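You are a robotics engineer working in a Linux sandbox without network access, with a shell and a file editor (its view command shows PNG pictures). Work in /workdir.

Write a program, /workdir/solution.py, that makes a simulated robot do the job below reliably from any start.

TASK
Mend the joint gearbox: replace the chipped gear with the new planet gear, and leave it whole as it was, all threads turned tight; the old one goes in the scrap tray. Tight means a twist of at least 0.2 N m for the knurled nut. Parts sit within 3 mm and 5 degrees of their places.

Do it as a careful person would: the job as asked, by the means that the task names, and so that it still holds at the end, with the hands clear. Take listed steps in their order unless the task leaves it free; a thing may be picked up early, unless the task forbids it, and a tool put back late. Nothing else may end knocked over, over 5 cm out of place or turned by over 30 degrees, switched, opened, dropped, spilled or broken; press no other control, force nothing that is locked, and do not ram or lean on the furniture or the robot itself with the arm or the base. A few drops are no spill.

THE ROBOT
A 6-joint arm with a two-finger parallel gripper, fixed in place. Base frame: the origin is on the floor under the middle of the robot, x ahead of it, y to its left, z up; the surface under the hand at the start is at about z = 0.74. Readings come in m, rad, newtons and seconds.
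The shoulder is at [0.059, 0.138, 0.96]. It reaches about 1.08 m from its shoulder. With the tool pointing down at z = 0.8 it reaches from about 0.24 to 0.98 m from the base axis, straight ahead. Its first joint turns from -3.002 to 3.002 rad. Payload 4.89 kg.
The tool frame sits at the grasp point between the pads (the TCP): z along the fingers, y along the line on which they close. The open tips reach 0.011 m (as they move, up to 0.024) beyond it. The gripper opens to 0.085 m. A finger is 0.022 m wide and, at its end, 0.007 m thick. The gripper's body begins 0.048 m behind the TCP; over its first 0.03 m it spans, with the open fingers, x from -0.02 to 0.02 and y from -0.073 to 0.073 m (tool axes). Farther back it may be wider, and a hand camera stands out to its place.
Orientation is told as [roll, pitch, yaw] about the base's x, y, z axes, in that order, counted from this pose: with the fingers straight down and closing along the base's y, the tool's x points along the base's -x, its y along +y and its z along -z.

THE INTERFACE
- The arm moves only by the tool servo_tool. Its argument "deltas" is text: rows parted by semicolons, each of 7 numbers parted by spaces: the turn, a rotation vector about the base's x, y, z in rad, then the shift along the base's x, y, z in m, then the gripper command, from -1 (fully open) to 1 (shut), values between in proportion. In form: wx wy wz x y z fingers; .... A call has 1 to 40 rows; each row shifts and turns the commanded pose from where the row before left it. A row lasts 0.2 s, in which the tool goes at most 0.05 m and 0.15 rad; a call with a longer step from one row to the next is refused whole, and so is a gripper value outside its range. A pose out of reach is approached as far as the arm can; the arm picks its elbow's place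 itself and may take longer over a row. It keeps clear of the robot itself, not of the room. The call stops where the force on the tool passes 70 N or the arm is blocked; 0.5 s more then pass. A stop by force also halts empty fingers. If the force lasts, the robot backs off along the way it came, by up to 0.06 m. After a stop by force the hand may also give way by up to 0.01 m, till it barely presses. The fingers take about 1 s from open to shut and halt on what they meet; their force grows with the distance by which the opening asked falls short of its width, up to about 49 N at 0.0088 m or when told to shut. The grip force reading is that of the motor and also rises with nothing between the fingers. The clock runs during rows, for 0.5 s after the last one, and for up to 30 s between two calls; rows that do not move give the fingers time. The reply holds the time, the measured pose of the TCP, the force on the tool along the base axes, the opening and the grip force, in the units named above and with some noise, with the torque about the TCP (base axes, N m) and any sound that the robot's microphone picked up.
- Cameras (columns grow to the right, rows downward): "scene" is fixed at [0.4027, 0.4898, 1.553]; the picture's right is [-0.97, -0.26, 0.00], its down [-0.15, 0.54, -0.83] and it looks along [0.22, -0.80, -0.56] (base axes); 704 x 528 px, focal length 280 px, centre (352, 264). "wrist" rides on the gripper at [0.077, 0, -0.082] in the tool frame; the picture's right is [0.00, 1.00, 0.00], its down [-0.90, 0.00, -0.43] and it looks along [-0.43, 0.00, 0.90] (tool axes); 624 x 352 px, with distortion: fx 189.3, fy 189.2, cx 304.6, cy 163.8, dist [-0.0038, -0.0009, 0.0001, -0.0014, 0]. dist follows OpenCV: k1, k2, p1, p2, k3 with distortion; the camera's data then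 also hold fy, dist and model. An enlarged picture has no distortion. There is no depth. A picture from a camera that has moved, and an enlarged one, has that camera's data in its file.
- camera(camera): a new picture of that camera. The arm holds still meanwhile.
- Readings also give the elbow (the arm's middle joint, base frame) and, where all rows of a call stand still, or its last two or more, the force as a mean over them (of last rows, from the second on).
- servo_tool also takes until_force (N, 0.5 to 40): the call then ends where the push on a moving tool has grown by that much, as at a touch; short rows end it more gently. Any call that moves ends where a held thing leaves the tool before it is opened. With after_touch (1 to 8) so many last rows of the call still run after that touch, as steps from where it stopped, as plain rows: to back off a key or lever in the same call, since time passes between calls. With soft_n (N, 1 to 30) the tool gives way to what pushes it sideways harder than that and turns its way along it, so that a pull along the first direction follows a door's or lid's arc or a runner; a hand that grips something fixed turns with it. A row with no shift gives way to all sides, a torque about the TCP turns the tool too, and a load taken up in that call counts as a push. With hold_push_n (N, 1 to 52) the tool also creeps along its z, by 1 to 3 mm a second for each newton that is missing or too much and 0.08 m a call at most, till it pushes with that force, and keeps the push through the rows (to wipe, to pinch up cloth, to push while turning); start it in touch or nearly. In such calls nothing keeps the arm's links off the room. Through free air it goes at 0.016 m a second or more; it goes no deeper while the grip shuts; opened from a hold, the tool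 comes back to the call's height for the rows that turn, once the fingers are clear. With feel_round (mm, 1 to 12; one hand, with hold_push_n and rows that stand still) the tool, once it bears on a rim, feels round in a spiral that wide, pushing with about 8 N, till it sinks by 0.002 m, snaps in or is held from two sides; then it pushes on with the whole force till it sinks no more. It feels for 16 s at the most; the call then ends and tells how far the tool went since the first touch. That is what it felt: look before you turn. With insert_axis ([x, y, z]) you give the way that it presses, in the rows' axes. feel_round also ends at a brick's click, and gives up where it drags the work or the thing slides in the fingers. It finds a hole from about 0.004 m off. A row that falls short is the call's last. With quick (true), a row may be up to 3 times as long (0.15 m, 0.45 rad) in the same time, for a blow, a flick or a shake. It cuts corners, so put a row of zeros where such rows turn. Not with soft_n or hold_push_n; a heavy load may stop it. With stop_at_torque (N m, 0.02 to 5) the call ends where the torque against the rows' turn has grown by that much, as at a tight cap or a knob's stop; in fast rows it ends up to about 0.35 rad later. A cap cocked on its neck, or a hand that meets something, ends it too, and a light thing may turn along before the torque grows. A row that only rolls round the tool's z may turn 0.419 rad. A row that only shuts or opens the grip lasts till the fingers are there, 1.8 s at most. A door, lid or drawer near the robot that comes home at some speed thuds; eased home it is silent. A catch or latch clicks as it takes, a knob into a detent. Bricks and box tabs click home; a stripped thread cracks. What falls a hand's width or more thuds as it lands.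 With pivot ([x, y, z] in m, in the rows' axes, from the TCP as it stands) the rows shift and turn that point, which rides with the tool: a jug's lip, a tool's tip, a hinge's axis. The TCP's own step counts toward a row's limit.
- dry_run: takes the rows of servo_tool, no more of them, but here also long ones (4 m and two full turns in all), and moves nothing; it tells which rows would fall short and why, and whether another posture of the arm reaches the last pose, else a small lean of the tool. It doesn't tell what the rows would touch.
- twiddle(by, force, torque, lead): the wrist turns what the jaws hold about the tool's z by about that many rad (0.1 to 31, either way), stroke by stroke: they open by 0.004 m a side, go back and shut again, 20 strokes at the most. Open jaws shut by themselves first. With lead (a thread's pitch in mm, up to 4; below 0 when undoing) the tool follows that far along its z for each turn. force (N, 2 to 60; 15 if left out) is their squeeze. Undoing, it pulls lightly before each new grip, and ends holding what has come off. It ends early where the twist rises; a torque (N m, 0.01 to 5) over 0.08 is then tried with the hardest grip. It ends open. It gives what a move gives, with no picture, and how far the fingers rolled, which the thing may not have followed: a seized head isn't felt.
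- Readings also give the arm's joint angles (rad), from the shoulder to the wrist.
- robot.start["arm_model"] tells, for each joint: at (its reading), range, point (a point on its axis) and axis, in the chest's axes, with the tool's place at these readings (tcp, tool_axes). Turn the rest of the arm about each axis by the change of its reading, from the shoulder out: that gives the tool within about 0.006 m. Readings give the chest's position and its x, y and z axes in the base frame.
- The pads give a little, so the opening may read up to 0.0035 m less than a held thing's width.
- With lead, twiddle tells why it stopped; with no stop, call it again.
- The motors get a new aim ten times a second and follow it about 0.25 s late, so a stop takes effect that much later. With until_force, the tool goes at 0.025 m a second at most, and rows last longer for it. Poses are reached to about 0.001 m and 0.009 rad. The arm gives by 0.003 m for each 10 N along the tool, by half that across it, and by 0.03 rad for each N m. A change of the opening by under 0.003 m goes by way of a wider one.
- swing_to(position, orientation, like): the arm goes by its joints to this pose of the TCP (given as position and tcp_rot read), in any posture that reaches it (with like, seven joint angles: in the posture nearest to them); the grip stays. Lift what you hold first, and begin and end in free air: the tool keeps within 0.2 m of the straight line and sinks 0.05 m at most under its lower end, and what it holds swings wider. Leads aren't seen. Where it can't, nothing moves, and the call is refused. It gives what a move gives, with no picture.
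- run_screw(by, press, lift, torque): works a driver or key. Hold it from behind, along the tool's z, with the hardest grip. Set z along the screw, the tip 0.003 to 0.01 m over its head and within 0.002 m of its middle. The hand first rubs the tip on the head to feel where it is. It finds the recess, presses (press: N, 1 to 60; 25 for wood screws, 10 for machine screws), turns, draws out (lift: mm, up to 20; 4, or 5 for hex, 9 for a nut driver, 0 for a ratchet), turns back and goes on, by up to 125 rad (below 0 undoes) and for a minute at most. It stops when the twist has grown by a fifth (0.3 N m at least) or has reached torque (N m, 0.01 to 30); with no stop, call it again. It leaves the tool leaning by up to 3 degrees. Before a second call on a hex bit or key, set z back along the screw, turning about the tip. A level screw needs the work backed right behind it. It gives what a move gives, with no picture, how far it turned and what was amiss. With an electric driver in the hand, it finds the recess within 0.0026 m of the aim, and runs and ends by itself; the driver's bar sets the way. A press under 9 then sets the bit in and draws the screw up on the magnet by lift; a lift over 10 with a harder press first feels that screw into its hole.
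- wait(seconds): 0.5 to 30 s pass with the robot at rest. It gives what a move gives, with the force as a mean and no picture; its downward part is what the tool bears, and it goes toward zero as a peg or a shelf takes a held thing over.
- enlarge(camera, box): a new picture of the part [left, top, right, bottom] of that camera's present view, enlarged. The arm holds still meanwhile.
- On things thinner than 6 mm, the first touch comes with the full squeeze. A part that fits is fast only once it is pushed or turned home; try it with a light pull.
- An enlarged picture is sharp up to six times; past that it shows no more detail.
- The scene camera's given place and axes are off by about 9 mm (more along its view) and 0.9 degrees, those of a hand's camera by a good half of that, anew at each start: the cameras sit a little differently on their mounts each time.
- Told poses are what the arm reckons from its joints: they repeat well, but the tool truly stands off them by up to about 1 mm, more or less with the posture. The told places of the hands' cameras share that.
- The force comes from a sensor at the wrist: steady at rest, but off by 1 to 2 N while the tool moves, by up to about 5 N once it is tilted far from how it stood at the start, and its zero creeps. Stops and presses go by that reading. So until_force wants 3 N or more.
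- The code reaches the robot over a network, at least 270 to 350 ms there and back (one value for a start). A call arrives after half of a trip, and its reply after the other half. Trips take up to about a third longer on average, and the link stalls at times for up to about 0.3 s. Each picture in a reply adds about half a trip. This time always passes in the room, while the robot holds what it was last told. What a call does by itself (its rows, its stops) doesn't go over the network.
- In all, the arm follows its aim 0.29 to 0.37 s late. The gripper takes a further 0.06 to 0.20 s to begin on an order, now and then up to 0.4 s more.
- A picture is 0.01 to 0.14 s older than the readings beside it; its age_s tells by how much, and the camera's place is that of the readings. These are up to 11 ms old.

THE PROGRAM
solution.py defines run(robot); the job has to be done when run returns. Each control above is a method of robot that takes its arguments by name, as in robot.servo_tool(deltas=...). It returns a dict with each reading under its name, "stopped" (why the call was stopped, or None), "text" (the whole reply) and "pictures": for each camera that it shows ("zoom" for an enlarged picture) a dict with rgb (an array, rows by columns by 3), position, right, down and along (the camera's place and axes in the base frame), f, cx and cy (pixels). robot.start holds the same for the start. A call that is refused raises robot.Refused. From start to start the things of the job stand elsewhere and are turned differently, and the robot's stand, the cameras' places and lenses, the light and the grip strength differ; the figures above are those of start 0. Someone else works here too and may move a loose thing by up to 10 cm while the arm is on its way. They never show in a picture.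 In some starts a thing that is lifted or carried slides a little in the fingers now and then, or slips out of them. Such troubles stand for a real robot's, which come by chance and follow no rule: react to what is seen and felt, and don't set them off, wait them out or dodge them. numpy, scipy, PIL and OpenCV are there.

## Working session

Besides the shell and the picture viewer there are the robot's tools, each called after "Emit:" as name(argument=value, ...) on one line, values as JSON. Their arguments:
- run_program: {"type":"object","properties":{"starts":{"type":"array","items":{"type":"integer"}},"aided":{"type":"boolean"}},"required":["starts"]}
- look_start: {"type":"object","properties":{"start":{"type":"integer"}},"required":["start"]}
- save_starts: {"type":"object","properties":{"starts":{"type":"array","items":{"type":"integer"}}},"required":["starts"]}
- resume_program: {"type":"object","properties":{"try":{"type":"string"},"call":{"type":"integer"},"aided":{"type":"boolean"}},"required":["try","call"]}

Start 0 reads:
time: 0.0
position: [0.5429, 0.1378, 1.0509]
tcp_rot: [0.0, 0.0, 0.0]
contact_force: [0.0, 0.0, 0.0]
torque: [0.0, 0.0, 0.0]
opening: 0.0851
grasp_force: 0.2
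joint angles: [0.009, 0.007, 0.0, 1.801, 1.808, 1.571, 0.009]
elbow: [0.0629, 0.0071, 1.385]
chest position: [0.0001, -0.0, 0.9599]
chest axes: [[1.0, 0.0, 0.0], [0.0, 1.0, 0.0], [0.0, 0.0, 1.0]]
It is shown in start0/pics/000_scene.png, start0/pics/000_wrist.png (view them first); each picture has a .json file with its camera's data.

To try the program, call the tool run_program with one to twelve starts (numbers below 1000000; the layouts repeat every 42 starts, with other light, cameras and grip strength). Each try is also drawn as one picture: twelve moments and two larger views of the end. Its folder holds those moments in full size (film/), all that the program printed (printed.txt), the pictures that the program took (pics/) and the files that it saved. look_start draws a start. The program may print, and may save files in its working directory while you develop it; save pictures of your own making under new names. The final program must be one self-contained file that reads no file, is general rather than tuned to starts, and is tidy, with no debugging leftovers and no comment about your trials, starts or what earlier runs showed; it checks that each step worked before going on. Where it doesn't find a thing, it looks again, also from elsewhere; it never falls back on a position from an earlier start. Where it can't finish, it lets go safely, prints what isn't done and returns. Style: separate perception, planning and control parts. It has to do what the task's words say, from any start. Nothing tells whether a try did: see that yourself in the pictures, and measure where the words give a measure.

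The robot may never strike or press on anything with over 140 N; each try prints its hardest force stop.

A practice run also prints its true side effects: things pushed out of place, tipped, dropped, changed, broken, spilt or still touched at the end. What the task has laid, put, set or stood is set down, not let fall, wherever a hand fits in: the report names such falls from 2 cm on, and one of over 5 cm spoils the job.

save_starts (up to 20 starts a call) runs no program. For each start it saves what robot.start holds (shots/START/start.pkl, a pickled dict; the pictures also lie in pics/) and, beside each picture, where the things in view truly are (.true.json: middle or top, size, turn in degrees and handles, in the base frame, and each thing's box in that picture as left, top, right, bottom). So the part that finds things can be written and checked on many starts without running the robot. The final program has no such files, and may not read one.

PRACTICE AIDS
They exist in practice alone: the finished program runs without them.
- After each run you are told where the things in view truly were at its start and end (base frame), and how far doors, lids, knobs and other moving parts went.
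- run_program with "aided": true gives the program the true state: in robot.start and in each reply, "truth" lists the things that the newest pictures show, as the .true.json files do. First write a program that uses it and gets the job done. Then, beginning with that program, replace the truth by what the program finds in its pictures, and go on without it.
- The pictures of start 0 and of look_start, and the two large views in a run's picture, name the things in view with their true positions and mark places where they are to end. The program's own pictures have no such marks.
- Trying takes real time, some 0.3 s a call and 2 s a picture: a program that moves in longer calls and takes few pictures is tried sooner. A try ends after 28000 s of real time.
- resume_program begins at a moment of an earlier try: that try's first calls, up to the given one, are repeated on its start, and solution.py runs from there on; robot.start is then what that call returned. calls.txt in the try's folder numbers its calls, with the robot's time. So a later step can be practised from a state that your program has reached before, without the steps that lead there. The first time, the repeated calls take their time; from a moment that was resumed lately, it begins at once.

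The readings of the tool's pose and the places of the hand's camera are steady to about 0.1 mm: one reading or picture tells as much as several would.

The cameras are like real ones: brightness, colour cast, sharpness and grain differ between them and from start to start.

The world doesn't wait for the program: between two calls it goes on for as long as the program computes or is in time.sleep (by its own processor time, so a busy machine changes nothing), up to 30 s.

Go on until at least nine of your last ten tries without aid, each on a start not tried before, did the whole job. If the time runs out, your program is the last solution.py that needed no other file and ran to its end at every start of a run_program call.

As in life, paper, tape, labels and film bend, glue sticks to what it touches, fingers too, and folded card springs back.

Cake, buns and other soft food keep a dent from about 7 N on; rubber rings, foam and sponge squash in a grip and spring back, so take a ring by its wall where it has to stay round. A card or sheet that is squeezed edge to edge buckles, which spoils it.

```bash
cd /workdir; ls -laR . | head -50; cat start0/pics/*.json; nproc; free -g; python3 -c "import cv2, scipy, numpy; print(cv2.__version__, scipy.__version__, numpy.__version__)"
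```

```text
.:
total 16
drwxr-xr-x  4 agent agent 4096 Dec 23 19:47 .
drwxr-xr-x 22 root  root  4096 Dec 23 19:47 ..
drwxr-xr-x  2 agent agent 4096 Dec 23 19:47 pics
drwxr-xr-x  3 agent agent 4096 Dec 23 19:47 start0

./pics:
total 8
drwxr-xr-x 2 agent agent 4096 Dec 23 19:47 .
drwxr-xr-x 4 agent agent 4096 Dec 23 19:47 ..

./start0:
total 12
drwxr-xr-x 3 agent agent 4096 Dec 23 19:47 .
drwxr-xr-x 4 agent agent 4096 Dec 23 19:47 ..
drwxr-xr-x 2 agent agent 4096 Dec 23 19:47 pics

./start0/pics:
total 896
drwxr-xr-x 2 agent agent   4096 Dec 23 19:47 .
drwxr-xr-x 3 agent agent   4096 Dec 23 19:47 ..
-rw-r--r-- 1 agent agent    197 Jan  1  1970 000_scene.json
-rw-r--r-- 1 agent agent 562756 Jan  1  1970 000_scene.png
-rw-r--r-- 1 agent agent    275 Jan  1  1970 000_wrist.json
-rw-r--r-- 1 agent agent 334013 Jan  1  1970 000_wrist.png
{"position": [0.4027, 0.4898, 1.553], "right": [-0.9656, -0.2599, 0.0], "down": [-0.1451, 0.5393, -0.8295], "along": [0.2156, -0.801, -0.5584], "f": 280.4, "cx": 352.0, "cy": 264.0, "age_s": 0.049}{"position": [0.4663, 0.1379, 1.1323], "right": [-0.0011, 1.0, 0.0009], "down": [0.9028, 0.0007, 0.4302], "along": [0.4302, 0.0013, -0.9028], "f": 189.3, "cx": 304.6, "cy": 163.8, "fy": 189.2, "dist": [-0.0038, -0.0009, 0.0001, -0.0014, 0], "model": "radial", "age_s": 0.041}2
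               total        used        free      shared  buff/cache   available
Mem:               3           0           3           0           0           3
Swap:              0           0           0
4.12.0 1.16.1 2.3.5
```

View /workdir/start0/pics/000_scene.png

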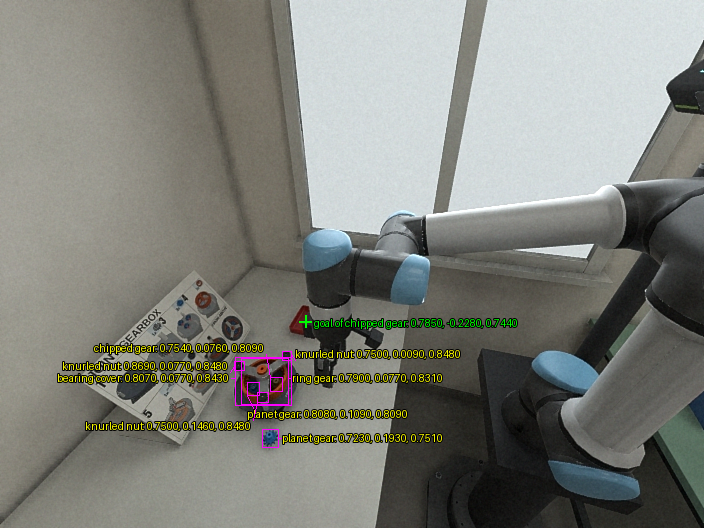

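View /workdir/start0/pics/000_wrist.png

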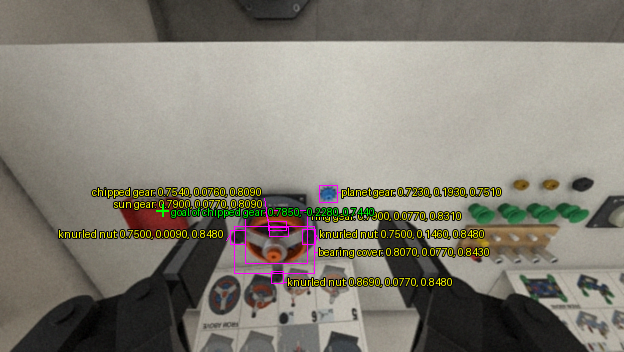

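Emit:
save_starts(starts=[0,1,2,3,4,5,6,7,8,9,10,11,12,13,14,15,16,17,18,19])

```text
shots/0: start.pkl, pics/000_scene.true.json, pics/000_wrist.true.json
shots/1: start.pkl, pics/000_scene.true.json, pics/000_wrist.true.json
shots/2: start.pkl, pics/000_scene.true.json, pics/000_wrist.true.json
shots/3: start.pkl, pics/000_scene.true.json, pics/000_wrist.true.json
shots/4: start.pkl, pics/000_scene.true.json, pics/000_wrist.true.json
shots/5: start.pkl, pics/000_scene.true.json, pics/000_wrist.true.json
shots/6: start.pkl, pics/000_scene.true.json, pics/000_wrist.true.json
shots/7: start.pkl, pics/000_scene.true.json, pics/000_wrist.true.json
shots/8: start.pkl, pics/000_scene.true.json, pics/000_wrist.true.json
shots/9: start.pkl, pics/000_scene.true.json, pics/000_wrist.true.json
shots/10: start.pkl, pics/000_scene.true.json, pics/000_wrist.true.json
shots/11: start.pkl, pics/000_scene.true.json, pics/000_wrist.true.json
shots/12: start.pkl, pics/000_scene.true.json, pics/000_wrist.true.json
shots/13: start.pkl, pics/000_scene.true.json, pics/000_wrist.true.json
shots/14: start.pkl, pics/000_scene.true.json, pics/000_wrist.true.json
shots/15: start.pkl, pics/000_scene.true.json, pics/000_wrist.true.json
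shots/16: start.pkl, pics/000_scene.true.json, pics/000_wrist.true.json
shots/17: start.pkl, pics/000_scene.true.json, pics/000_wrist.true.json
shots/18: start.pkl, pics/000_scene.true.json, pics/000_wrist.true.json
shots/19: start.pkl, pics/000_scene.true.json, pics/000_wrist.true.json
```

Emit:
look_start(start=1)

```text
time: 0.0
position: [0.5761, -0.2341, 1.0918]
tcp_rot: [0.0, 0.0, 0.0]
contact_force: [0.0, 0.0, 0.0]
torque: [0.0, 0.0, 0.0]
opening: 0.0852
grasp_force: 0.0
joint angles: [-0.663, 0.145, 0.0, 1.546, 1.691, 1.571, -0.665]
elbow: [0.1129, -0.0321, 1.3811]
chest position: [-0.0, 0.0002, 0.9599]
chest axes: [[1.0, 0.0, 0.0], [0.0, 1.0, 0.0], [0.0, 0.0, 1.0]]
pictures: runs/002_start1/pics/000_scene.png, runs/002_start1/pics/000_wrist.png
```

```bash
cd /workdir; cat shots/0/pics/000_wrist.true.json; echo; cat shots/0/pics/000_scene.true.json; echo; python3 -c "
import pickle
d=pickle.load(open('shots/0/start.pkl','rb'))
for k,v in d.items():
    if k=='pictures':
        for c,p in v.items(): print(c,{a:(b.shape if a=='rgb' else b) for a,b in p.items()})
    else: print(k,repr(v))
"
```

```text
{"time_s": 0.0, "things": [{"name": "sun gear", "centre": [0.79, 0.077, 0.809], "size": [0.041, 0.041, 0.023], "yaw": -90.0, "tilt": 0, "foot_top_z": [0.798, 0.821], "box": [269, 227, 288, 236]}, {"name": "planet gear", "centre": [0.723, 0.193, 0.751], "size": [0.041, 0.041, 0.023], "yaw": 63.0, "tilt": 0, "foot_top_z": [0.74, 0.763], "box": [319, 185, 337, 202]}, {"name": "planet gear", "centre": [0.808, 0.109, 0.809], "size": [0.041, 0.041, 0.023], "yaw": -75.0, "tilt": 0, "foot_top_z": [0.798, 0.821]}, {"name": "ring gear", "centre": [0.79, 0.077, 0.831], "size": [0.13, 0.128, 0.066], "yaw": -90.0, "tilt": 0, "foot_top_z": [0.798, 0.864], "box": [245, 210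, 307, 263]}, {"name": "bearing cover", "centre": [0.807, 0.077, 0.843], "size": [0.166, 0.144, 0.023], "yaw": -90.0, "tilt": 0, "foot_top_z": [0.832, 0.855], "box": [234, 226, 314, 273]}, {"name": "knurled nut", "centre": [0.869, 0.077, 0.848], "size": [0.026, 0.026, 0.016], "yaw": -90.0, "tilt": 0, "foot_top_z": [0.84, 0.856], "box": [271, 271, 283, 283]}, {"name": "knurled nut", "centre": [0.75, 0.146, 0.848], "size": [0.026, 0.026, 0.016], "yaw": -90.0, "tilt": 0, "foot_top_z": [0.84, 0.856], "box": [302, 229, 315, 244]}, {"name": "knurled nut", "centre": [0.75, 0.009, 0.848], "size": [0.026, 0.026, 0.016], "yaw": -90.0, "tilt": 0, "foot_top_z": [0.84, 0.856], "box": [230, 230, 245, 244]}, {"name": "chipped gear", "centre": [0.754, 0.076, 0.809], "size": [0.039, 0.041, 0.023], "yaw": -75.0, "tilt": 0, "foot_top_z": [0.798, 0.821], "box": [268, 221, 286, 230]}, {"name": "scrap", "top": [0.785, -0.228, 0.744], "size": [0.124, 0.104], "yaw": -90.0}]}
{"time_s": 0.0, "things": [{"name": "sun gear", "centre": [0.79, 0.077, 0.809], "size": [0.041, 0.041, 0.023], "yaw": -90.0, "tilt": 0, "foot_top_z": [0.798, 0.821]}, {"name": "planet gear", "centre": [0.723, 0.193, 0.751], "size": [0.041, 0.041, 0.023], "yaw": 63.0, "tilt": 0, "foot_top_z": [0.74, 0.763], "box": [262, 429, 278, 447]}, {"name": "planet gear", "centre": [0.808, 0.109, 0.809], "size": [0.041, 0.041, 0.023], "yaw": -75.0, "tilt": 0, "foot_top_z": [0.798, 0.821], "box": [247, 382, 259, 395]}, {"name": "ring gear", "centre": [0.79, 0.077, 0.831], "size": [0.13, 0.128, 0.066], "yaw": -90.0, "tilt": 0, "foot_top_z": [0.798, 0.864], "box": [241, 358, 288, 404]}, {"name": "bearing cover", "centre": [0.807, 0.077, 0.843], "size": [0.166, 0.144, 0.023], "yaw": -90.0, "tilt": 0, "foot_top_z": [0.832, 0.855], "box": [235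, 357, 291, 405]}, {"name": "knurled nut", "centre": [0.869, 0.077, 0.848], "size": [0.026, 0.026, 0.016], "yaw": -90.0, "tilt": 0, "foot_top_z": [0.84, 0.856], "box": [234, 361, 244, 370]}, {"name": "knurled nut", "centre": [0.75, 0.146, 0.848], "size": [0.026, 0.026, 0.016], "yaw": -90.0, "tilt": 0, "foot_top_z": [0.84, 0.856], "box": [257, 392, 268, 402]}, {"name": "knurled nut", "centre": [0.75, 0.009, 0.848], "size": [0.026, 0.026, 0.016], "yaw": -90.0, "tilt": 0, "foot_top_z": [0.84, 0.856], "box": [282, 351, 291, 360]}, {"name": "chipped gear", "centre": [0.754, 0.076, 0.809], "size": [0.039, 0.041, 0.023], "yaw": -75.0, "tilt": 0, "foot_top_z": [0.798, 0.821], "box": [270, 377, 282, 391]}, {"name": "scrap", "top": [0.785, -0.228, 0.744], "size": [0.124, 0.104], "yaw": -90.0}]}
stopped None
text 'time: 0.0\nposition: [0.5429, 0.1378, 1.0509]\ntcp_rot: [0.0, 0.0, 0.0]\ncontact_force: [0.0, 0.0, 0.0]\ntorque: [0.0, 0.0, 0.0]\nopening: 0.0851\ngrasp_force: 0.2\njoint angles: [0.009, 0.007, 0.0, 1.801, 1.808, 1.571, 0.009]\nelbow: [0.0629, 0.0071, 1.385]\nchest position: [0.0001, -0.0, 0.9599]\nchest axes: [[1.0, 0.0, 0.0], [0.0, 1.0, 0.0], [0.0, 0.0, 1.0]]'
time 0.0
position [0.5429, 0.1378, 1.0509]
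tcp_rot [0.0, 0.0, 0.0]
contact_force [0.0, 0.0, 0.0]
torque [0.0, 0.0, 0.0]
opening 0.0851
grasp_force 0.2
joint angles [0.009, 0.007, 0.0, 1.801, 1.808, 1.571, 0.009]
elbow [0.0629, 0.0071, 1.385]
chest position [0.0001, -0.0, 0.9599]
chest axes [[1.0, 0.0, 0.0], [0.0, 1.0, 0.0], [0.0, 0.0, 1.0]]
scene {'position': array([0.4027, 0.4898, 1.553 ]), 'right': array([-0.9656, -0.2599,  0.    ]), 'down': array([-0.1451,  0.5393, -0.8295]), 'along': array([ 0.2156, -0.801 , -0.5584]), 'f': 280.4, 'cx': 352.0, 'cy': 264.0, 'age_s': 0.049, 'rgb': (528, 704, 3)}
wrist {'position': array([0.4663, 0.1379, 1.1323]), 'right': array([-1.1e-03,  1.0e+00,  9.0e-04]), 'down': array([9.028e-01, 7.000e-04, 4.302e-01]), 'along': array([ 0.4302,  0.0013, -0.9028]), 'f': 189.3, 'cx': 304.6, 'cy': 163.8, 'fy': 189.2, 'dist': array([-0.0038, -0.0009,  0.0001, -0.0014,  0.    ]), 'model': 'radial', 'age_s': 0.041, 'rgb': (352, 624, 3)}
arm_model {'at': [0.00803, 0.00716, 0.0, 1.80083, 1.80781, 1.57115, 0.00803], 'range': [[-2.96706, 2.96706], [-1.65806, 1.95477], [0.0, 0.0], [0.03491, 2.86234], [-1.15192, 4.76475], [-2.96706, 2.96706], [-3.05433, 3.05433]], 'point': [[0.06, 0.0, 0.0], [0.0589, 0.138, 0.0], [0.0589, 0.138, 0.0], [0.063, 0.007, 0.425], [0.444, 0.0101, 0.3329], [0.4429, 0.1371, 0.3329], [0.5429, 0.1379, 0.2329]], 'axis': [[0.0, 0.0, 1.0], [-0.0081, 1.0, 0.0], [0.0, 0.0, 0.0], [-0.0081, 1.0, 0.0], [0.0081, -1.0, 0.0], [-1.0, -0.0081, 0.0002], [-0.0002, -0.0003, -1.0]], 'slides': [False, False, False, False, False, False, False], 'tcp': [0.5429, 0.1378, 0.0908], 'tool_axes': [[-1.0, 0.0001, 0.0002], [0.0001, 1.0, -0.0003], [-0.0002, -0.0003, -1.0]]}
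```

View /workdir/runs/002_start1/pics/000_scene.png

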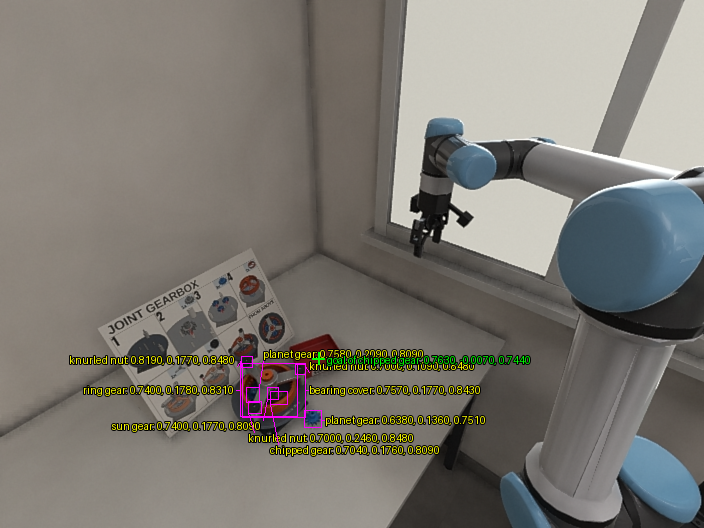

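View /workdir/runs/002_start1/pics/000_wrist.png

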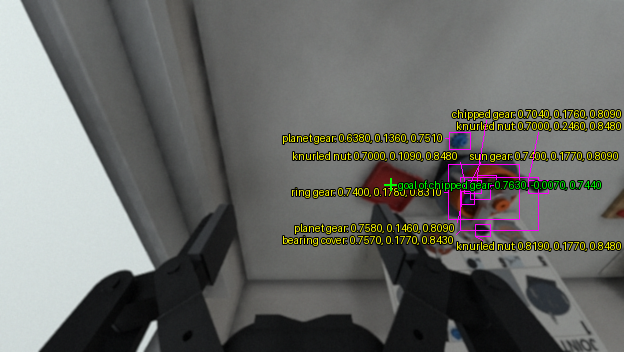

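```bash
cd /workdir; cat > summ.py <<'E'
import json,pickle,sys
import numpy as np
for s in range(20):
    th={}
    L=[]
    for c in ['scene','wrist']:
        for t in json.load(open(f'shots/{s}/pics/000_{c}.true.json'))['things']:
            k=(t['name'],tuple(t.get('centre',t.get('top'))))
            th[k]=t
    d=pickle.load(open(f'shots/{s}/start.pkl','rb'))
    print(s,'tcp',d['position'],d['tcp_rot'],'scene',d['pictures']['scene']['position'],d['pictures']['scene']['f'],d['pictures']['wrist']['f'],d['pictures']['wrist']['rgb'].shape, d['pictures']['wrist']['dist'])
    for k in sorted(th): print('    ',k,th[k]['yaw'],th[k]['size'])
E
python3 summ.py
```

```text
0 tcp [0.5429, 0.1378, 1.0509] [0.0, 0.0, 0.0] scene [0.4027 0.4898 1.553 ] 280.4 189.3 (352, 624, 3) [-0.0038 -0.0009  0.0001 -0.0014  0.    ]
     ('bearing cover', (0.807, 0.077, 0.843)) -90.0 [0.166, 0.144, 0.023]
     ('chipped gear', (0.754, 0.076, 0.809)) -75.0 [0.039, 0.041, 0.023]
     ('knurled nut', (0.75, 0.009, 0.848)) -90.0 [0.026, 0.026, 0.016]
     ('knurled nut', (0.75, 0.146, 0.848)) -90.0 [0.026, 0.026, 0.016]
     ('knurled nut', (0.869, 0.077, 0.848)) -90.0 [0.026, 0.026, 0.016]
     ('planet gear', (0.723, 0.193, 0.751)) 63.0 [0.041, 0.041, 0.023]
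     ('planet gear', (0.808, 0.109, 0.809)) -75.0 [0.041, 0.041, 0.023]
     ('ring gear', (0.79, 0.077, 0.831)) -90.0 [0.13, 0.128, 0.066]
     ('scrap', (0.785, -0.228, 0.744)) -90.0 [0.124, 0.104]
     ('sun gear', (0.79, 0.077, 0.809)) -90.0 [0.041, 0.041, 0.023]
1 tcp [0.5761, -0.2341, 1.0918] [0.0, 0.0, 0.0] scene [0.2268 0.4918 1.553 ] 363.8 189.3 (352, 624, 3) [-0.0038 -0.0009  0.0001 -0.0014  0.    ]
     ('bearing cover', (0.757, 0.177, 0.843)) -90.0 [0.166, 0.144, 0.023]
     ('chipped gear', (0.704, 0.176, 0.809)) -75.0 [0.039, 0.041, 0.023]
     ('knurled nut', (0.7, 0.109, 0.848)) -90.0 [0.026, 0.026, 0.016]
     ('knurled nut', (0.7, 0.246, 0.848)) -90.0 [0.026, 0.026, 0.016]
     ('knurled nut', (0.819, 0.177, 0.848)) -90.0 [0.026, 0.026, 0.016]
     ('planet gear', (0.638, 0.136, 0.751)) 12.0 [0.041, 0.041, 0.023]
     ('planet gear', (0.758, 0.146, 0.809)) -75.0 [0.041, 0.041, 0.023]
     ('planet gear', (0.758, 0.209, 0.809)) -75.0 [0.041, 0.041, 0.023]
     ('ring gear', (0.74, 0.178, 0.831)) -90.0 [0.13, 0.128, 0.066]
     ('scrap', (0.763, -0.007, 0.744)) -113.0 [0.124, 0.104]
     ('sun gear', (0.74, 0.177, 0.809)) -90.0 [0.041, 0.041, 0.023]
2 tcp [0.5288, 0.1845, 1.0424] [0.0, 0.002, 0.0] scene [0.2285 0.6439 1.3928] 359.2 189.3 (352, 624, 3) [-0.0038 -0.0009  0.0001 -0.0014  0.    ]
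     ('bearing cover', (0.807, 0.077, 0.843)) -90.0 [0.166, 0.144, 0.023]
     ('chipped gear', (0.754, 0.076, 0.809)) -75.0 [0.039, 0.041, 0.023]
     ('knurled nut', (0.75, 0.009, 0.848)) -90.0 [0.026, 0.026, 0.016]
     ('knurled nut', (0.75, 0.146, 0.848)) -90.0 [0.026, 0.026, 0.016]
     ('knurled nut', (0.869, 0.077, 0.848)) -90.0 [0.026, 0.026, 0.016]
     ('planet gear', (0.808, 0.109, 0.809)) -75.0 [0.041, 0.041, 0.023]
     ('ring gear', (0.79, 0.077, 0.831)) -90.0 [0.13, 0.128, 0.066]
     ('scrap', (0.741, -0.159, 0.744)) 175.0 [0.124, 0.104]
     ('sun gear', (0.79, 0.077, 0.809)) -90.0 [0.041, 0.041, 0.023]
3 tcp [0.4644, -0.1916, 1.076] [0.0, 0.0, 0.0] scene [0.2267 0.6398 1.3963] 266.4 189.3 (352, 624, 3) [-0.0038 -0.0009  0.0001 -0.0014  0.    ]
     ('bearing cover', (0.657, 0.227, 0.843)) -90.0 [0.166, 0.144, 0.023]
     ('chipped gear', (0.604, 0.226, 0.809)) -75.0 [0.039, 0.041, 0.023]
     ('knurled nut', (0.6, 0.159, 0.848)) -90.0 [0.026, 0.026, 0.016]
     ('knurled nut', (0.6, 0.296, 0.848)) -90.0 [0.026, 0.026, 0.016]
     ('knurled nut', (0.719, 0.227, 0.848)) -90.0 [0.026, 0.026, 0.016]
     ('planet gear', (0.549, 0.118, 0.751)) -100.0 [0.041, 0.041, 0.023]
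     ('planet gear', (0.658, 0.196, 0.809)) -75.0 [0.041, 0.041, 0.023]
     ('planet gear', (0.658, 0.259, 0.809)) -75.0 [0.041, 0.041, 0.023]
     ('ring gear', (0.64, 0.228, 0.831)) -90.0 [0.13, 0.128, 0.066]
     ('scrap', (0.681, 0.019, 0.744)) -98.0 [0.124, 0.104]
     ('scrap tray', (0.681, 0.019, 0.755)) -98.0 [0.13, 0.11, 0.03]
     ('sun gear', (0.64, 0.227, 0.809)) -90.0 [0.041, 0.041, 0.023]
4 tcp [0.4693, -0.1409, 1.0713] [0.002, 0.004, 0.002] scene [0.4009 0.4917 1.3904] 318.6 189.3 (352, 624, 3) [-0.0038 -0.0009  0.0001 -0.0014  0.    ]
     ('bearing cover', (0.707, 0.277, 0.843)) -90.0 [0.166, 0.144, 0.023]
     ('chipped gear', (0.654, 0.276, 0.809)) -75.0 [0.039, 0.041, 0.023]
     ('knurled nut', (0.65, 0.209, 0.848)) -90.0 [0.026, 0.026, 0.016]
     ('knurled nut', (0.65, 0.346, 0.848)) -90.0 [0.026, 0.026, 0.016]
     ('knurled nut', (0.769, 0.277, 0.848)) -90.0 [0.026, 0.026, 0.016]
     ('planet gear', (0.708, 0.246, 0.809)) -75.0 [0.041, 0.041, 0.023]
     ('planet gear', (0.708, 0.309, 0.809)) -75.0 [0.041, 0.041, 0.023]
     ('planet gear', (0.734, 0.415, 0.751)) -134.0 [0.041, 0.041, 0.023]
     ('ring gear', (0.69, 0.278, 0.831)) -90.0 [0.13, 0.128, 0.066]
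     ('scrap', (0.637, 0.037, 0.744)) -54.0 [0.124, 0.104]
     ('scrap tray', (0.637, 0.037, 0.755)) -54.0 [0.13, 0.11, 0.03]
     ('sun gear', (0.69, 0.277, 0.809)) -90.0 [0.041, 0.041, 0.023]
5 tcp [0.3419, 0.4319, 1.0371] [0.0, 0.0, 0.0] scene [0.4016 0.4941 1.5489] 355.7 189.3 (352, 624, 3) [-0.0038 -0.0009  0.0001 -0.0014  0.    ]
     ('bearing cover', (0.657, 0.277, 0.843)) -90.0 [0.166, 0.144, 0.023]
     ('chipped gear', (0.604, 0.276, 0.809)) -75.0 [0.039, 0.041, 0.023]
     ('knurled nut', (0.6, 0.209, 0.848)) -90.0 [0.026, 0.026, 0.016]
     ('knurled nut', (0.6, 0.346, 0.848)) -90.0 [0.026, 0.026, 0.016]
     ('knurled nut', (0.719, 0.277, 0.848)) -90.0 [0.026, 0.026, 0.016]
     ('planet gear', (0.658, 0.246, 0.809)) -75.0 [0.041, 0.041, 0.023]
     ('planet gear', (0.658, 0.309, 0.809)) -75.0 [0.041, 0.041, 0.023]
     ('planet gear', (0.692, 0.458, 0.751)) 150.0 [0.041, 0.041, 0.023]
     ('ring gear', (0.64, 0.278, 0.831)) -90.0 [0.13, 0.128, 0.066]
     ('scrap', (0.594, 0.104, 0.744)) 152.0 [0.124, 0.104]
     ('sun gear', (0.64, 0.277, 0.809)) -90.0 [0.041, 0.041, 0.023]
6 tcp [0.5974, 0.0525, 1.0477] [0.0, 0.0, 0.0] scene [0.061  0.4988 1.5537] 299.1 189.3 (352, 624, 3) [-0.0038 -0.0009  0.0001 -0.0014  0.    ]
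     ('bearing cover', (0.807, 0.077, 0.843)) -90.0 [0.166, 0.144, 0.023]
     ('chipped gear', (0.754, 0.076, 0.809)) -75.0 [0.039, 0.041, 0.023]
     ('knurled nut', (0.75, 0.009, 0.848)) -90.0 [0.026, 0.026, 0.016]
     ('knurled nut', (0.75, 0.146, 0.848)) -90.0 [0.026, 0.026, 0.016]
     ('knurled nut', (0.869, 0.077, 0.848)) -90.0 [0.026, 0.026, 0.016]
     ('planet gear', (0.678, 0.14, 0.751)) -154.0 [0.041, 0.041, 0.023]
     ('planet gear', (0.808, 0.046, 0.809)) -75.0 [0.041, 0.041, 0.023]
     ('ring gear', (0.79, 0.078, 0.831)) -90.0 [0.13, 0.128, 0.066]
     ('scrap', (0.785, -0.228, 0.744)) -90.0 [0.124, 0.104]
     ('sun gear', (0.79, 0.077, 0.809)) -90.0 [0.041, 0.041, 0.023]
7 tcp [0.487, -0.2771, 1.0699] [0.0, 0.0, 0.0] scene [0.4039 0.4913 1.5515] 338.9 189.3 (352, 624, 3) [-0.0038 -0.0009  0.0001 -0.0014  0.    ]
     ('bearing cover', (0.657, 0.227, 0.843)) -90.0 [0.166, 0.144, 0.023]
     ('chipped gear', (0.604, 0.226, 0.809)) -75.0 [0.039, 0.041, 0.023]
     ('knurled nut', (0.6, 0.159, 0.848)) -90.0 [0.026, 0.026, 0.016]
     ('knurled nut', (0.6, 0.296, 0.848)) -90.0 [0.026, 0.026, 0.016]
     ('knurled nut', (0.719, 0.227, 0.848)) -90.0 [0.026, 0.026, 0.016]
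     ('planet gear', (0.539, 0.08, 0.751)) -178.0 [0.041, 0.041, 0.023]
     ('planet gear', (0.658, 0.196, 0.809)) -75.0 [0.041, 0.041, 0.023]
     ('planet gear', (0.658, 0.259, 0.809)) -75.0 [0.041, 0.041, 0.023]
     ('ring gear', (0.64, 0.228, 0.831)) -90.0 [0.13, 0.128, 0.066]
     ('scrap', (0.635, -0.078, 0.744)) -90.0 [0.124, 0.104]
     ('scrap tray', (0.635, -0.078, 0.755)) -90.0 [0.13, 0.11, 0.03]
     ('sun gear', (0.64, 0.227, 0.809)) -90.0 [0.041, 0.041, 0.023]
8 tcp [0.4237, 0.4393, 1.1015] [0.0, 0.0, 0.0] scene [0.402  0.4944 1.5487] 310.9 189.3 (352, 624, 3) [-0.0038 -0.0009  0.0001 -0.0014  0.    ]
     ('bearing cover', (0.807, 0.127, 0.843)) -90.0 [0.166, 0.144, 0.023]
     ('chipped gear', (0.754, 0.126, 0.809)) -75.0 [0.039, 0.041, 0.023]
     ('knurled nut', (0.75, 0.059, 0.848)) -90.0 [0.026, 0.026, 0.016]
     ('knurled nut', (0.75, 0.196, 0.848)) -90.0 [0.026, 0.026, 0.016]
     ('knurled nut', (0.869, 0.127, 0.848)) -90.0 [0.026, 0.026, 0.016]
     ('planet gear', (0.644, -0.03, 0.751)) -122.0 [0.041, 0.041, 0.023]
     ('planet gear', (0.808, 0.096, 0.809)) -75.0 [0.041, 0.041, 0.023]
     ('planet gear', (0.808, 0.159, 0.809)) -75.0 [0.041, 0.041, 0.023]
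     ('ring gear', (0.79, 0.128, 0.831)) -90.0 [0.13, 0.128, 0.066]
     ('scrap', (0.785, -0.178, 0.744)) -90.0 [0.124, 0.104]
9 tcp [0.4341, 0.2737, 1.0973] [0.0, -0.002, 0.0] scene [0.3998 0.6381 1.3953] 274.2 189.3 (352, 624, 3) [-0.0038 -0.0009  0.0001 -0.0014  0.    ]
     ('bearing cover', (0.707, 0.127, 0.843)) -90.0 [0.166, 0.144, 0.023]
     ('chipped gear', (0.654, 0.126, 0.809)) -75.0 [0.039, 0.041, 0.023]
     ('knurled nut', (0.65, 0.059, 0.848)) -90.0 [0.026, 0.026, 0.016]
     ('knurled nut', (0.65, 0.196, 0.848)) -90.0 [0.026, 0.026, 0.016]
     ('knurled nut', (0.769, 0.127, 0.848)) -90.0 [0.026, 0.026, 0.016]
     ('planet gear', (0.581, -0.157, 0.751)) 177.0 [0.041, 0.041, 0.023]
     ('planet gear', (0.708, 0.159, 0.809)) -75.0 [0.041, 0.041, 0.023]
     ('ring gear', (0.69, 0.128, 0.831)) -90.0 [0.13, 0.128, 0.066]
     ('scrap', (0.769, -0.026, 0.744)) -153.0 [0.124, 0.104]
     ('sun gear', (0.69, 0.127, 0.809)) -90.0 [0.041, 0.041, 0.023]
10 tcp [0.431, 0.2359, 1.1289] [0.0, -0.002, 0.002] scene [0.4016 0.4938 1.549 ] 336.1 189.3 (352, 624, 3) [-0.0038 -0.0009  0.0001 -0.0014  0.    ]
     ('bearing cover', (0.807, 0.227, 0.843)) -90.0 [0.166, 0.144, 0.023]
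     ('chipped gear', (0.754, 0.226, 0.809)) -75.0 [0.039, 0.041, 0.023]
     ('knurled nut', (0.75, 0.159, 0.848)) -90.0 [0.026, 0.026, 0.016]
     ('knurled nut', (0.75, 0.296, 0.848)) -90.0 [0.026, 0.026, 0.016]
     ('knurled nut', (0.869, 0.227, 0.848)) -90.0 [0.026, 0.026, 0.016]
     ('planet gear', (0.683, 0.17, 0.751)) -34.0 [0.041, 0.041, 0.023]
     ('planet gear', (0.808, 0.259, 0.809)) -75.0 [0.041, 0.041, 0.023]
     ('ring gear', (0.79, 0.227, 0.831)) -90.0 [0.13, 0.128, 0.066]
     ('scrap', (0.785, -0.078, 0.744)) -90.0 [0.124, 0.104]
     ('sun gear', (0.79, 0.227, 0.809)) -90.0 [0.041, 0.041, 0.023]
11 tcp [0.5329, 0.0552, 1.0759] [0.0, 0.0, 0.0] scene [0.229  0.4933 1.394 ] 325.5 189.3 (352, 624, 3) [-0.0038 -0.0009  0.0001 -0.0014  0.    ]
     ('bearing cover', (0.757, 0.227, 0.843)) -90.0 [0.166, 0.144, 0.023]
     ('chipped gear', (0.704, 0.226, 0.809)) -75.0 [0.039, 0.041, 0.023]
     ('knurled nut', (0.7, 0.159, 0.848)) -90.0 [0.026, 0.026, 0.016]
     ('knurled nut', (0.7, 0.296, 0.848)) -90.0 [0.026, 0.026, 0.016]
     ('knurled nut', (0.819, 0.227, 0.848)) -90.0 [0.026, 0.026, 0.016]
     ('planet gear', (0.673, 0.138, 0.751)) -73.0 [0.041, 0.041, 0.023]
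     ('planet gear', (0.758, 0.196, 0.809)) -75.0 [0.041, 0.041, 0.023]
     ('planet gear', (0.758, 0.259, 0.809)) -75.0 [0.041, 0.041, 0.023]
     ('ring gear', (0.74, 0.228, 0.831)) -90.0 [0.13, 0.128, 0.066]
     ('scrap', (0.685, 0.012, 0.744)) -6.0 [0.124, 0.104]
     ('scrap tray', (0.685, 0.012, 0.755)) -6.0 [0.13, 0.11, 0.03]
     ('sun gear', (0.74, 0.227, 0.809)) -90.0 [0.041, 0.041, 0.023]
12 tcp [0.4089, -0.178, 1.0345] [-0.001, 0.0, 0.0] scene [0.2265 0.4914 1.3932] 298.6 189.3 (352, 624, 3) [-0.0038 -0.0009  0.0001 -0.0014  0.    ]
     ('bearing cover', (0.707, 0.227, 0.843)) -90.0 [0.166, 0.144, 0.023]
     ('chipped gear', (0.654, 0.226, 0.809)) -75.0 [0.039, 0.041, 0.023]
     ('knurled nut', (0.65, 0.159, 0.848)) -90.0 [0.026, 0.026, 0.016]
     ('knurled nut', (0.65, 0.296, 0.848)) -90.0 [0.026, 0.026, 0.016]
     ('knurled nut', (0.769, 0.227, 0.848)) -90.0 [0.026, 0.026, 0.016]
     ('planet gear', (0.58, 0.224, 0.751)) -156.0 [0.041, 0.041, 0.023]
     ('planet gear', (0.708, 0.196, 0.809)) -75.0 [0.041, 0.041, 0.023]
     ('planet gear', (0.708, 0.259, 0.809)) -75.0 [0.041, 0.041, 0.023]
     ('ring gear', (0.69, 0.228, 0.831)) -90.0 [0.13, 0.128, 0.066]
     ('scrap', (0.612, 0.08, 0.744)) -175.0 [0.124, 0.104]
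     ('scrap tray', (0.612, 0.08, 0.755)) -175.0 [0.13, 0.11, 0.03]
     ('sun gear', (0.69, 0.227, 0.809)) -90.0 [0.041, 0.041, 0.023]
13 tcp [0.5454, 0.1709, 1.127] [0.0, 0.0, 0.0] scene [0.0574 0.6493 1.5497] 328.9 189.3 (352, 624, 3) [-0.0038 -0.0009  0.0001 -0.0014  0.    ]
     ('bearing cover', (0.757, 0.127, 0.843)) -90.0 [0.166, 0.144, 0.023]
     ('chipped gear', (0.704, 0.126, 0.809)) -75.0 [0.039, 0.041, 0.023]
     ('knurled nut', (0.7, 0.059, 0.848)) -90.0 [0.026, 0.026, 0.016]
     ('knurled nut', (0.7, 0.196, 0.848)) -90.0 [0.026, 0.026, 0.016]
     ('knurled nut', (0.819, 0.127, 0.848)) -90.0 [0.026, 0.026, 0.016]
     ('planet gear', (0.758, 0.159, 0.809)) -75.0 [0.041, 0.041, 0.023]
     ('planet gear', (0.786, -0.048, 0.751)) -141.0 [0.041, 0.041, 0.023]
     ('ring gear', (0.74, 0.128, 0.831)) -90.0 [0.13, 0.128, 0.066]
     ('scrap', (0.735, -0.178, 0.744)) -90.0 [0.124, 0.104]
     ('sun gear', (0.74, 0.127, 0.809)) -90.0 [0.041, 0.041, 0.023]
14 tcp [0.5601, -0.0797, 1.1115] [0.0, 0.0, 0.0] scene [0.2237 0.4923 1.5507] 279.6 189.3 (352, 624, 3) [-0.0038 -0.0009  0.0001 -0.0014  0.    ]
     ('bearing cover', (0.757, 0.127, 0.843)) -90.0 [0.166, 0.144, 0.023]
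     ('chipped gear', (0.704, 0.126, 0.809)) -75.0 [0.039, 0.041, 0.023]
     ('knurled nut', (0.7, 0.059, 0.848)) -90.0 [0.026, 0.026, 0.016]
     ('knurled nut', (0.7, 0.196, 0.848)) -90.0 [0.026, 0.026, 0.016]
     ('knurled nut', (0.819, 0.127, 0.848)) -90.0 [0.026, 0.026, 0.016]
     ('planet gear', (0.629, 0.172, 0.751)) 24.0 [0.041, 0.041, 0.023]
     ('planet gear', (0.758, 0.096, 0.809)) -75.0 [0.041, 0.041, 0.023]
     ('planet gear', (0.758, 0.159, 0.809)) -75.0 [0.041, 0.041, 0.023]
     ('ring gear', (0.74, 0.127, 0.831)) -90.0 [0.13, 0.128, 0.066]
     ('scrap', (0.735, -0.178, 0.744)) -90.0 [0.124, 0.104]
     ('scrap tray', (0.735, -0.178, 0.755)) -90.0 [0.13, 0.11, 0.03]
     ('sun gear', (0.74, 0.127, 0.809)) -90.0 [0.041, 0.041, 0.023]
15 tcp [0.425, 0.4232, 1.0883] [0.002, 0.0, 0.0] scene [0.3967 0.6399 1.5531] 258.7 189.3 (352, 624, 3) [-0.0038 -0.0009  0.0001 -0.0014  0.    ]
     ('bearing cover', (0.757, 0.177, 0.843)) -90.0 [0.166, 0.144, 0.023]
     ('chipped gear', (0.704, 0.176, 0.809)) -75.0 [0.039, 0.041, 0.023]
     ('knurled nut', (0.7, 0.109, 0.848)) -90.0 [0.026, 0.026, 0.016]
     ('knurled nut', (0.7, 0.246, 0.848)) -90.0 [0.026, 0.026, 0.016]
     ('knurled nut', (0.819, 0.177, 0.848)) -90.0 [0.026, 0.026, 0.016]
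     ('planet gear', (0.724, 0.053, 0.751)) -114.0 [0.041, 0.041, 0.023]
     ('planet gear', (0.758, 0.209, 0.809)) -75.0 [0.041, 0.041, 0.023]
     ('ring gear', (0.74, 0.178, 0.831)) -90.0 [0.13, 0.128, 0.066]
     ('scrap', (0.735, -0.127, 0.744)) -90.0 [0.124, 0.104]
16 tcp [0.5593, -0.0364, 1.0883] [0.0, 0.0, 0.0] scene [0.0566 0.642  1.5527] 325.1 189.3 (352, 624, 3) [-0.0038 -0.0009  0.0001 -0.0014  0.    ]
     ('bearing cover', (0.807, 0.227, 0.843)) -90.0 [0.166, 0.144, 0.023]
     ('chipped gear', (0.754, 0.226, 0.809)) -75.0 [0.039, 0.041, 0.023]
     ('knurled nut', (0.75, 0.159, 0.848)) -90.0 [0.026, 0.026, 0.016]
     ('knurled nut', (0.75, 0.296, 0.848)) -90.0 [0.026, 0.026, 0.016]
     ('knurled nut', (0.869, 0.227, 0.848)) -90.0 [0.026, 0.026, 0.016]
     ('planet gear', (0.583, 0.279, 0.751)) 90.0 [0.041, 0.041, 0.023]
     ('ring gear', (0.79, 0.228, 0.831)) -90.0 [0.13, 0.128, 0.066]
     ('scrap', (0.638, 0.128, 0.744)) -14.0 [0.124, 0.104]
     ('scrap tray', (0.638, 0.128, 0.755)) -14.0 [0.13, 0.11, 0.03]
     ('sun gear', (0.79, 0.227, 0.809)) -90.0 [0.041, 0.041, 0.023]
17 tcp [0.5187, 0.1906, 1.076] [0.0, 0.0, 0.0] scene [0.2196 0.6421 1.39  ] 265.9 189.3 (352, 624, 3) [-0.0038 -0.0009  0.0001 -0.0014  0.    ]
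     ('bearing cover', (0.707, 0.077, 0.843)) -90.0 [0.166, 0.144, 0.023]
     ('chipped gear', (0.654, 0.076, 0.809)) -75.0 [0.039, 0.041, 0.023]
     ('knurled nut', (0.65, 0.009, 0.848)) -90.0 [0.026, 0.026, 0.016]
     ('knurled nut', (0.65, 0.146, 0.848)) -90.0 [0.026, 0.026, 0.016]
     ('knurled nut', (0.769, 0.077, 0.848)) -90.0 [0.026, 0.026, 0.016]
     ('planet gear', (0.572, 0.052, 0.751)) -172.0 [0.041, 0.041, 0.023]
     ('planet gear', (0.708, 0.109, 0.809)) -75.0 [0.041, 0.041, 0.023]
     ('ring gear', (0.69, 0.077, 0.831)) -90.0 [0.13, 0.128, 0.066]
     ('scrap', (0.606, -0.095, 0.744)) 23.0 [0.124, 0.104]
     ('scrap tray', (0.606, -0.095, 0.755)) 23.0 [0.13, 0.11, 0.03]
     ('sun gear', (0.69, 0.077, 0.809)) -90.0 [0.041, 0.041, 0.023]
18 tcp [0.5605, 0.0064, 1.0322] [0.0, 0.0, 0.0] scene [0.401  0.4941 1.5488] 270.8 189.3 (352, 624, 3) [-0.0038 -0.0009  0.0001 -0.0014  0.    ]
     ('bearing cover', (0.657, 0.277, 0.843)) -90.0 [0.166, 0.144, 0.023]
     ('chipped gear', (0.604, 0.276, 0.809)) -75.0 [0.039, 0.041, 0.023]
     ('knurled nut', (0.6, 0.209, 0.848)) -90.0 [0.026, 0.026, 0.016]
     ('knurled nut', (0.6, 0.346, 0.848)) -90.0 [0.026, 0.026, 0.016]
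     ('knurled nut', (0.719, 0.277, 0.848)) -90.0 [0.026, 0.026, 0.016]
     ('planet gear', (0.404, 0.18, 0.751)) 98.0 [0.041, 0.041, 0.023]
     ('planet gear', (0.658, 0.246, 0.809)) -75.0 [0.041, 0.041, 0.023]
     ('planet gear', (0.658, 0.309, 0.809)) -75.0 [0.041, 0.041, 0.023]
     ('ring gear', (0.64, 0.277, 0.831)) -90.0 [0.13, 0.128, 0.066]
     ('scrap', (0.635, -0.028, 0.744)) -90.0 [0.124, 0.104]
     ('scrap tray', (0.635, -0.028, 0.755)) -90.0 [0.13, 0.11, 0.03]
     ('sun gear', (0.64, 0.277, 0.809)) -90.0 [0.041, 0.041, 0.023]
19 tcp [0.5702, 0.2616, 1.0703] [0.0, -0.002, -0.002] scene [0.0595 0.4957 1.3928] 346.1 189.3 (352, 624, 3) [-0.0038 -0.0009  0.0001 -0.0014  0.    ]
     ('bearing cover', (0.807, 0.177, 0.843)) -90.0 [0.166, 0.144, 0.023]
     ('chipped gear', (0.754, 0.176, 0.809)) -75.0 [0.039, 0.041, 0.023]
     ('knurled nut', (0.75, 0.109, 0.848)) -90.0 [0.026, 0.026, 0.016]
     ('knurled nut', (0.75, 0.246, 0.848)) -90.0 [0.026, 0.026, 0.016]
     ('knurled nut', (0.869, 0.177, 0.848)) -90.0 [0.026, 0.026, 0.016]
     ('planet gear', (0.774, 0.02, 0.751)) -38.0 [0.041, 0.041, 0.023]
     ('planet gear', (0.808, 0.209, 0.809)) -75.0 [0.041, 0.041, 0.023]
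     ('ring gear', (0.79, 0.178, 0.831)) -90.0 [0.13, 0.128, 0.066]
     ('scrap', (0.785, -0.127, 0.744)) -90.0 [0.124, 0.104]
     ('sun gear', (0.79, 0.177, 0.809)) -90.0 [0.041, 0.041, 0.023]
```

```bash
cd /workdir; mkdir -p v; cat > mont.py <<'E'
import sys,cv2,numpy as np
def mont(files,out,cols=3,scale=1.0,crop=None):
    ims=[]
    for f in files:
        im=cv2.imread(f) if isinstance(f,str) else f
        if crop: im=im[crop[1]:crop[3],crop[0]:crop[2]]
        if scale!=1: im=cv2.resize(im,None,fx=scale,fy=scale,interpolation=cv2.INTER_CUBIC if scale>1 else cv2.INTER_AREA)
        ims.append(im)
    h=max(i.shape[0] for i in ims); w=max(i.shape[1] for i in ims)
    rows=(len(ims)+cols-1)//cols
    M=np.zeros((rows*h,cols*w,3),np.uint8)
    for k,i in enumerate(ims):
        M[k//cols*h:k//cols*h+i.shape[0],k%cols*w:k%cols*w+i.shape[1]]=i
    cv2.imwrite(out,M)
if __name__=='__main__':
    mont(sys.argv[4:],sys.argv[1],int(sys.argv[2]),float(sys.argv[3]))
E
ls shots/0/pics; python3 mont.py v/a.png 4 0.7 $(for s in $(seq 0 19); do echo shots/$s/pics/000_wrist.png; done); python3 mont.py v/b.png 5 0.55 $(for s in $(seq 0 19); do echo shots/$s/pics/000_scene.png; done)
```

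```text
000_scene.json
000_scene.png
000_scene.true.json
000_wrist.json
000_wrist.png
000_wrist.true.json
```

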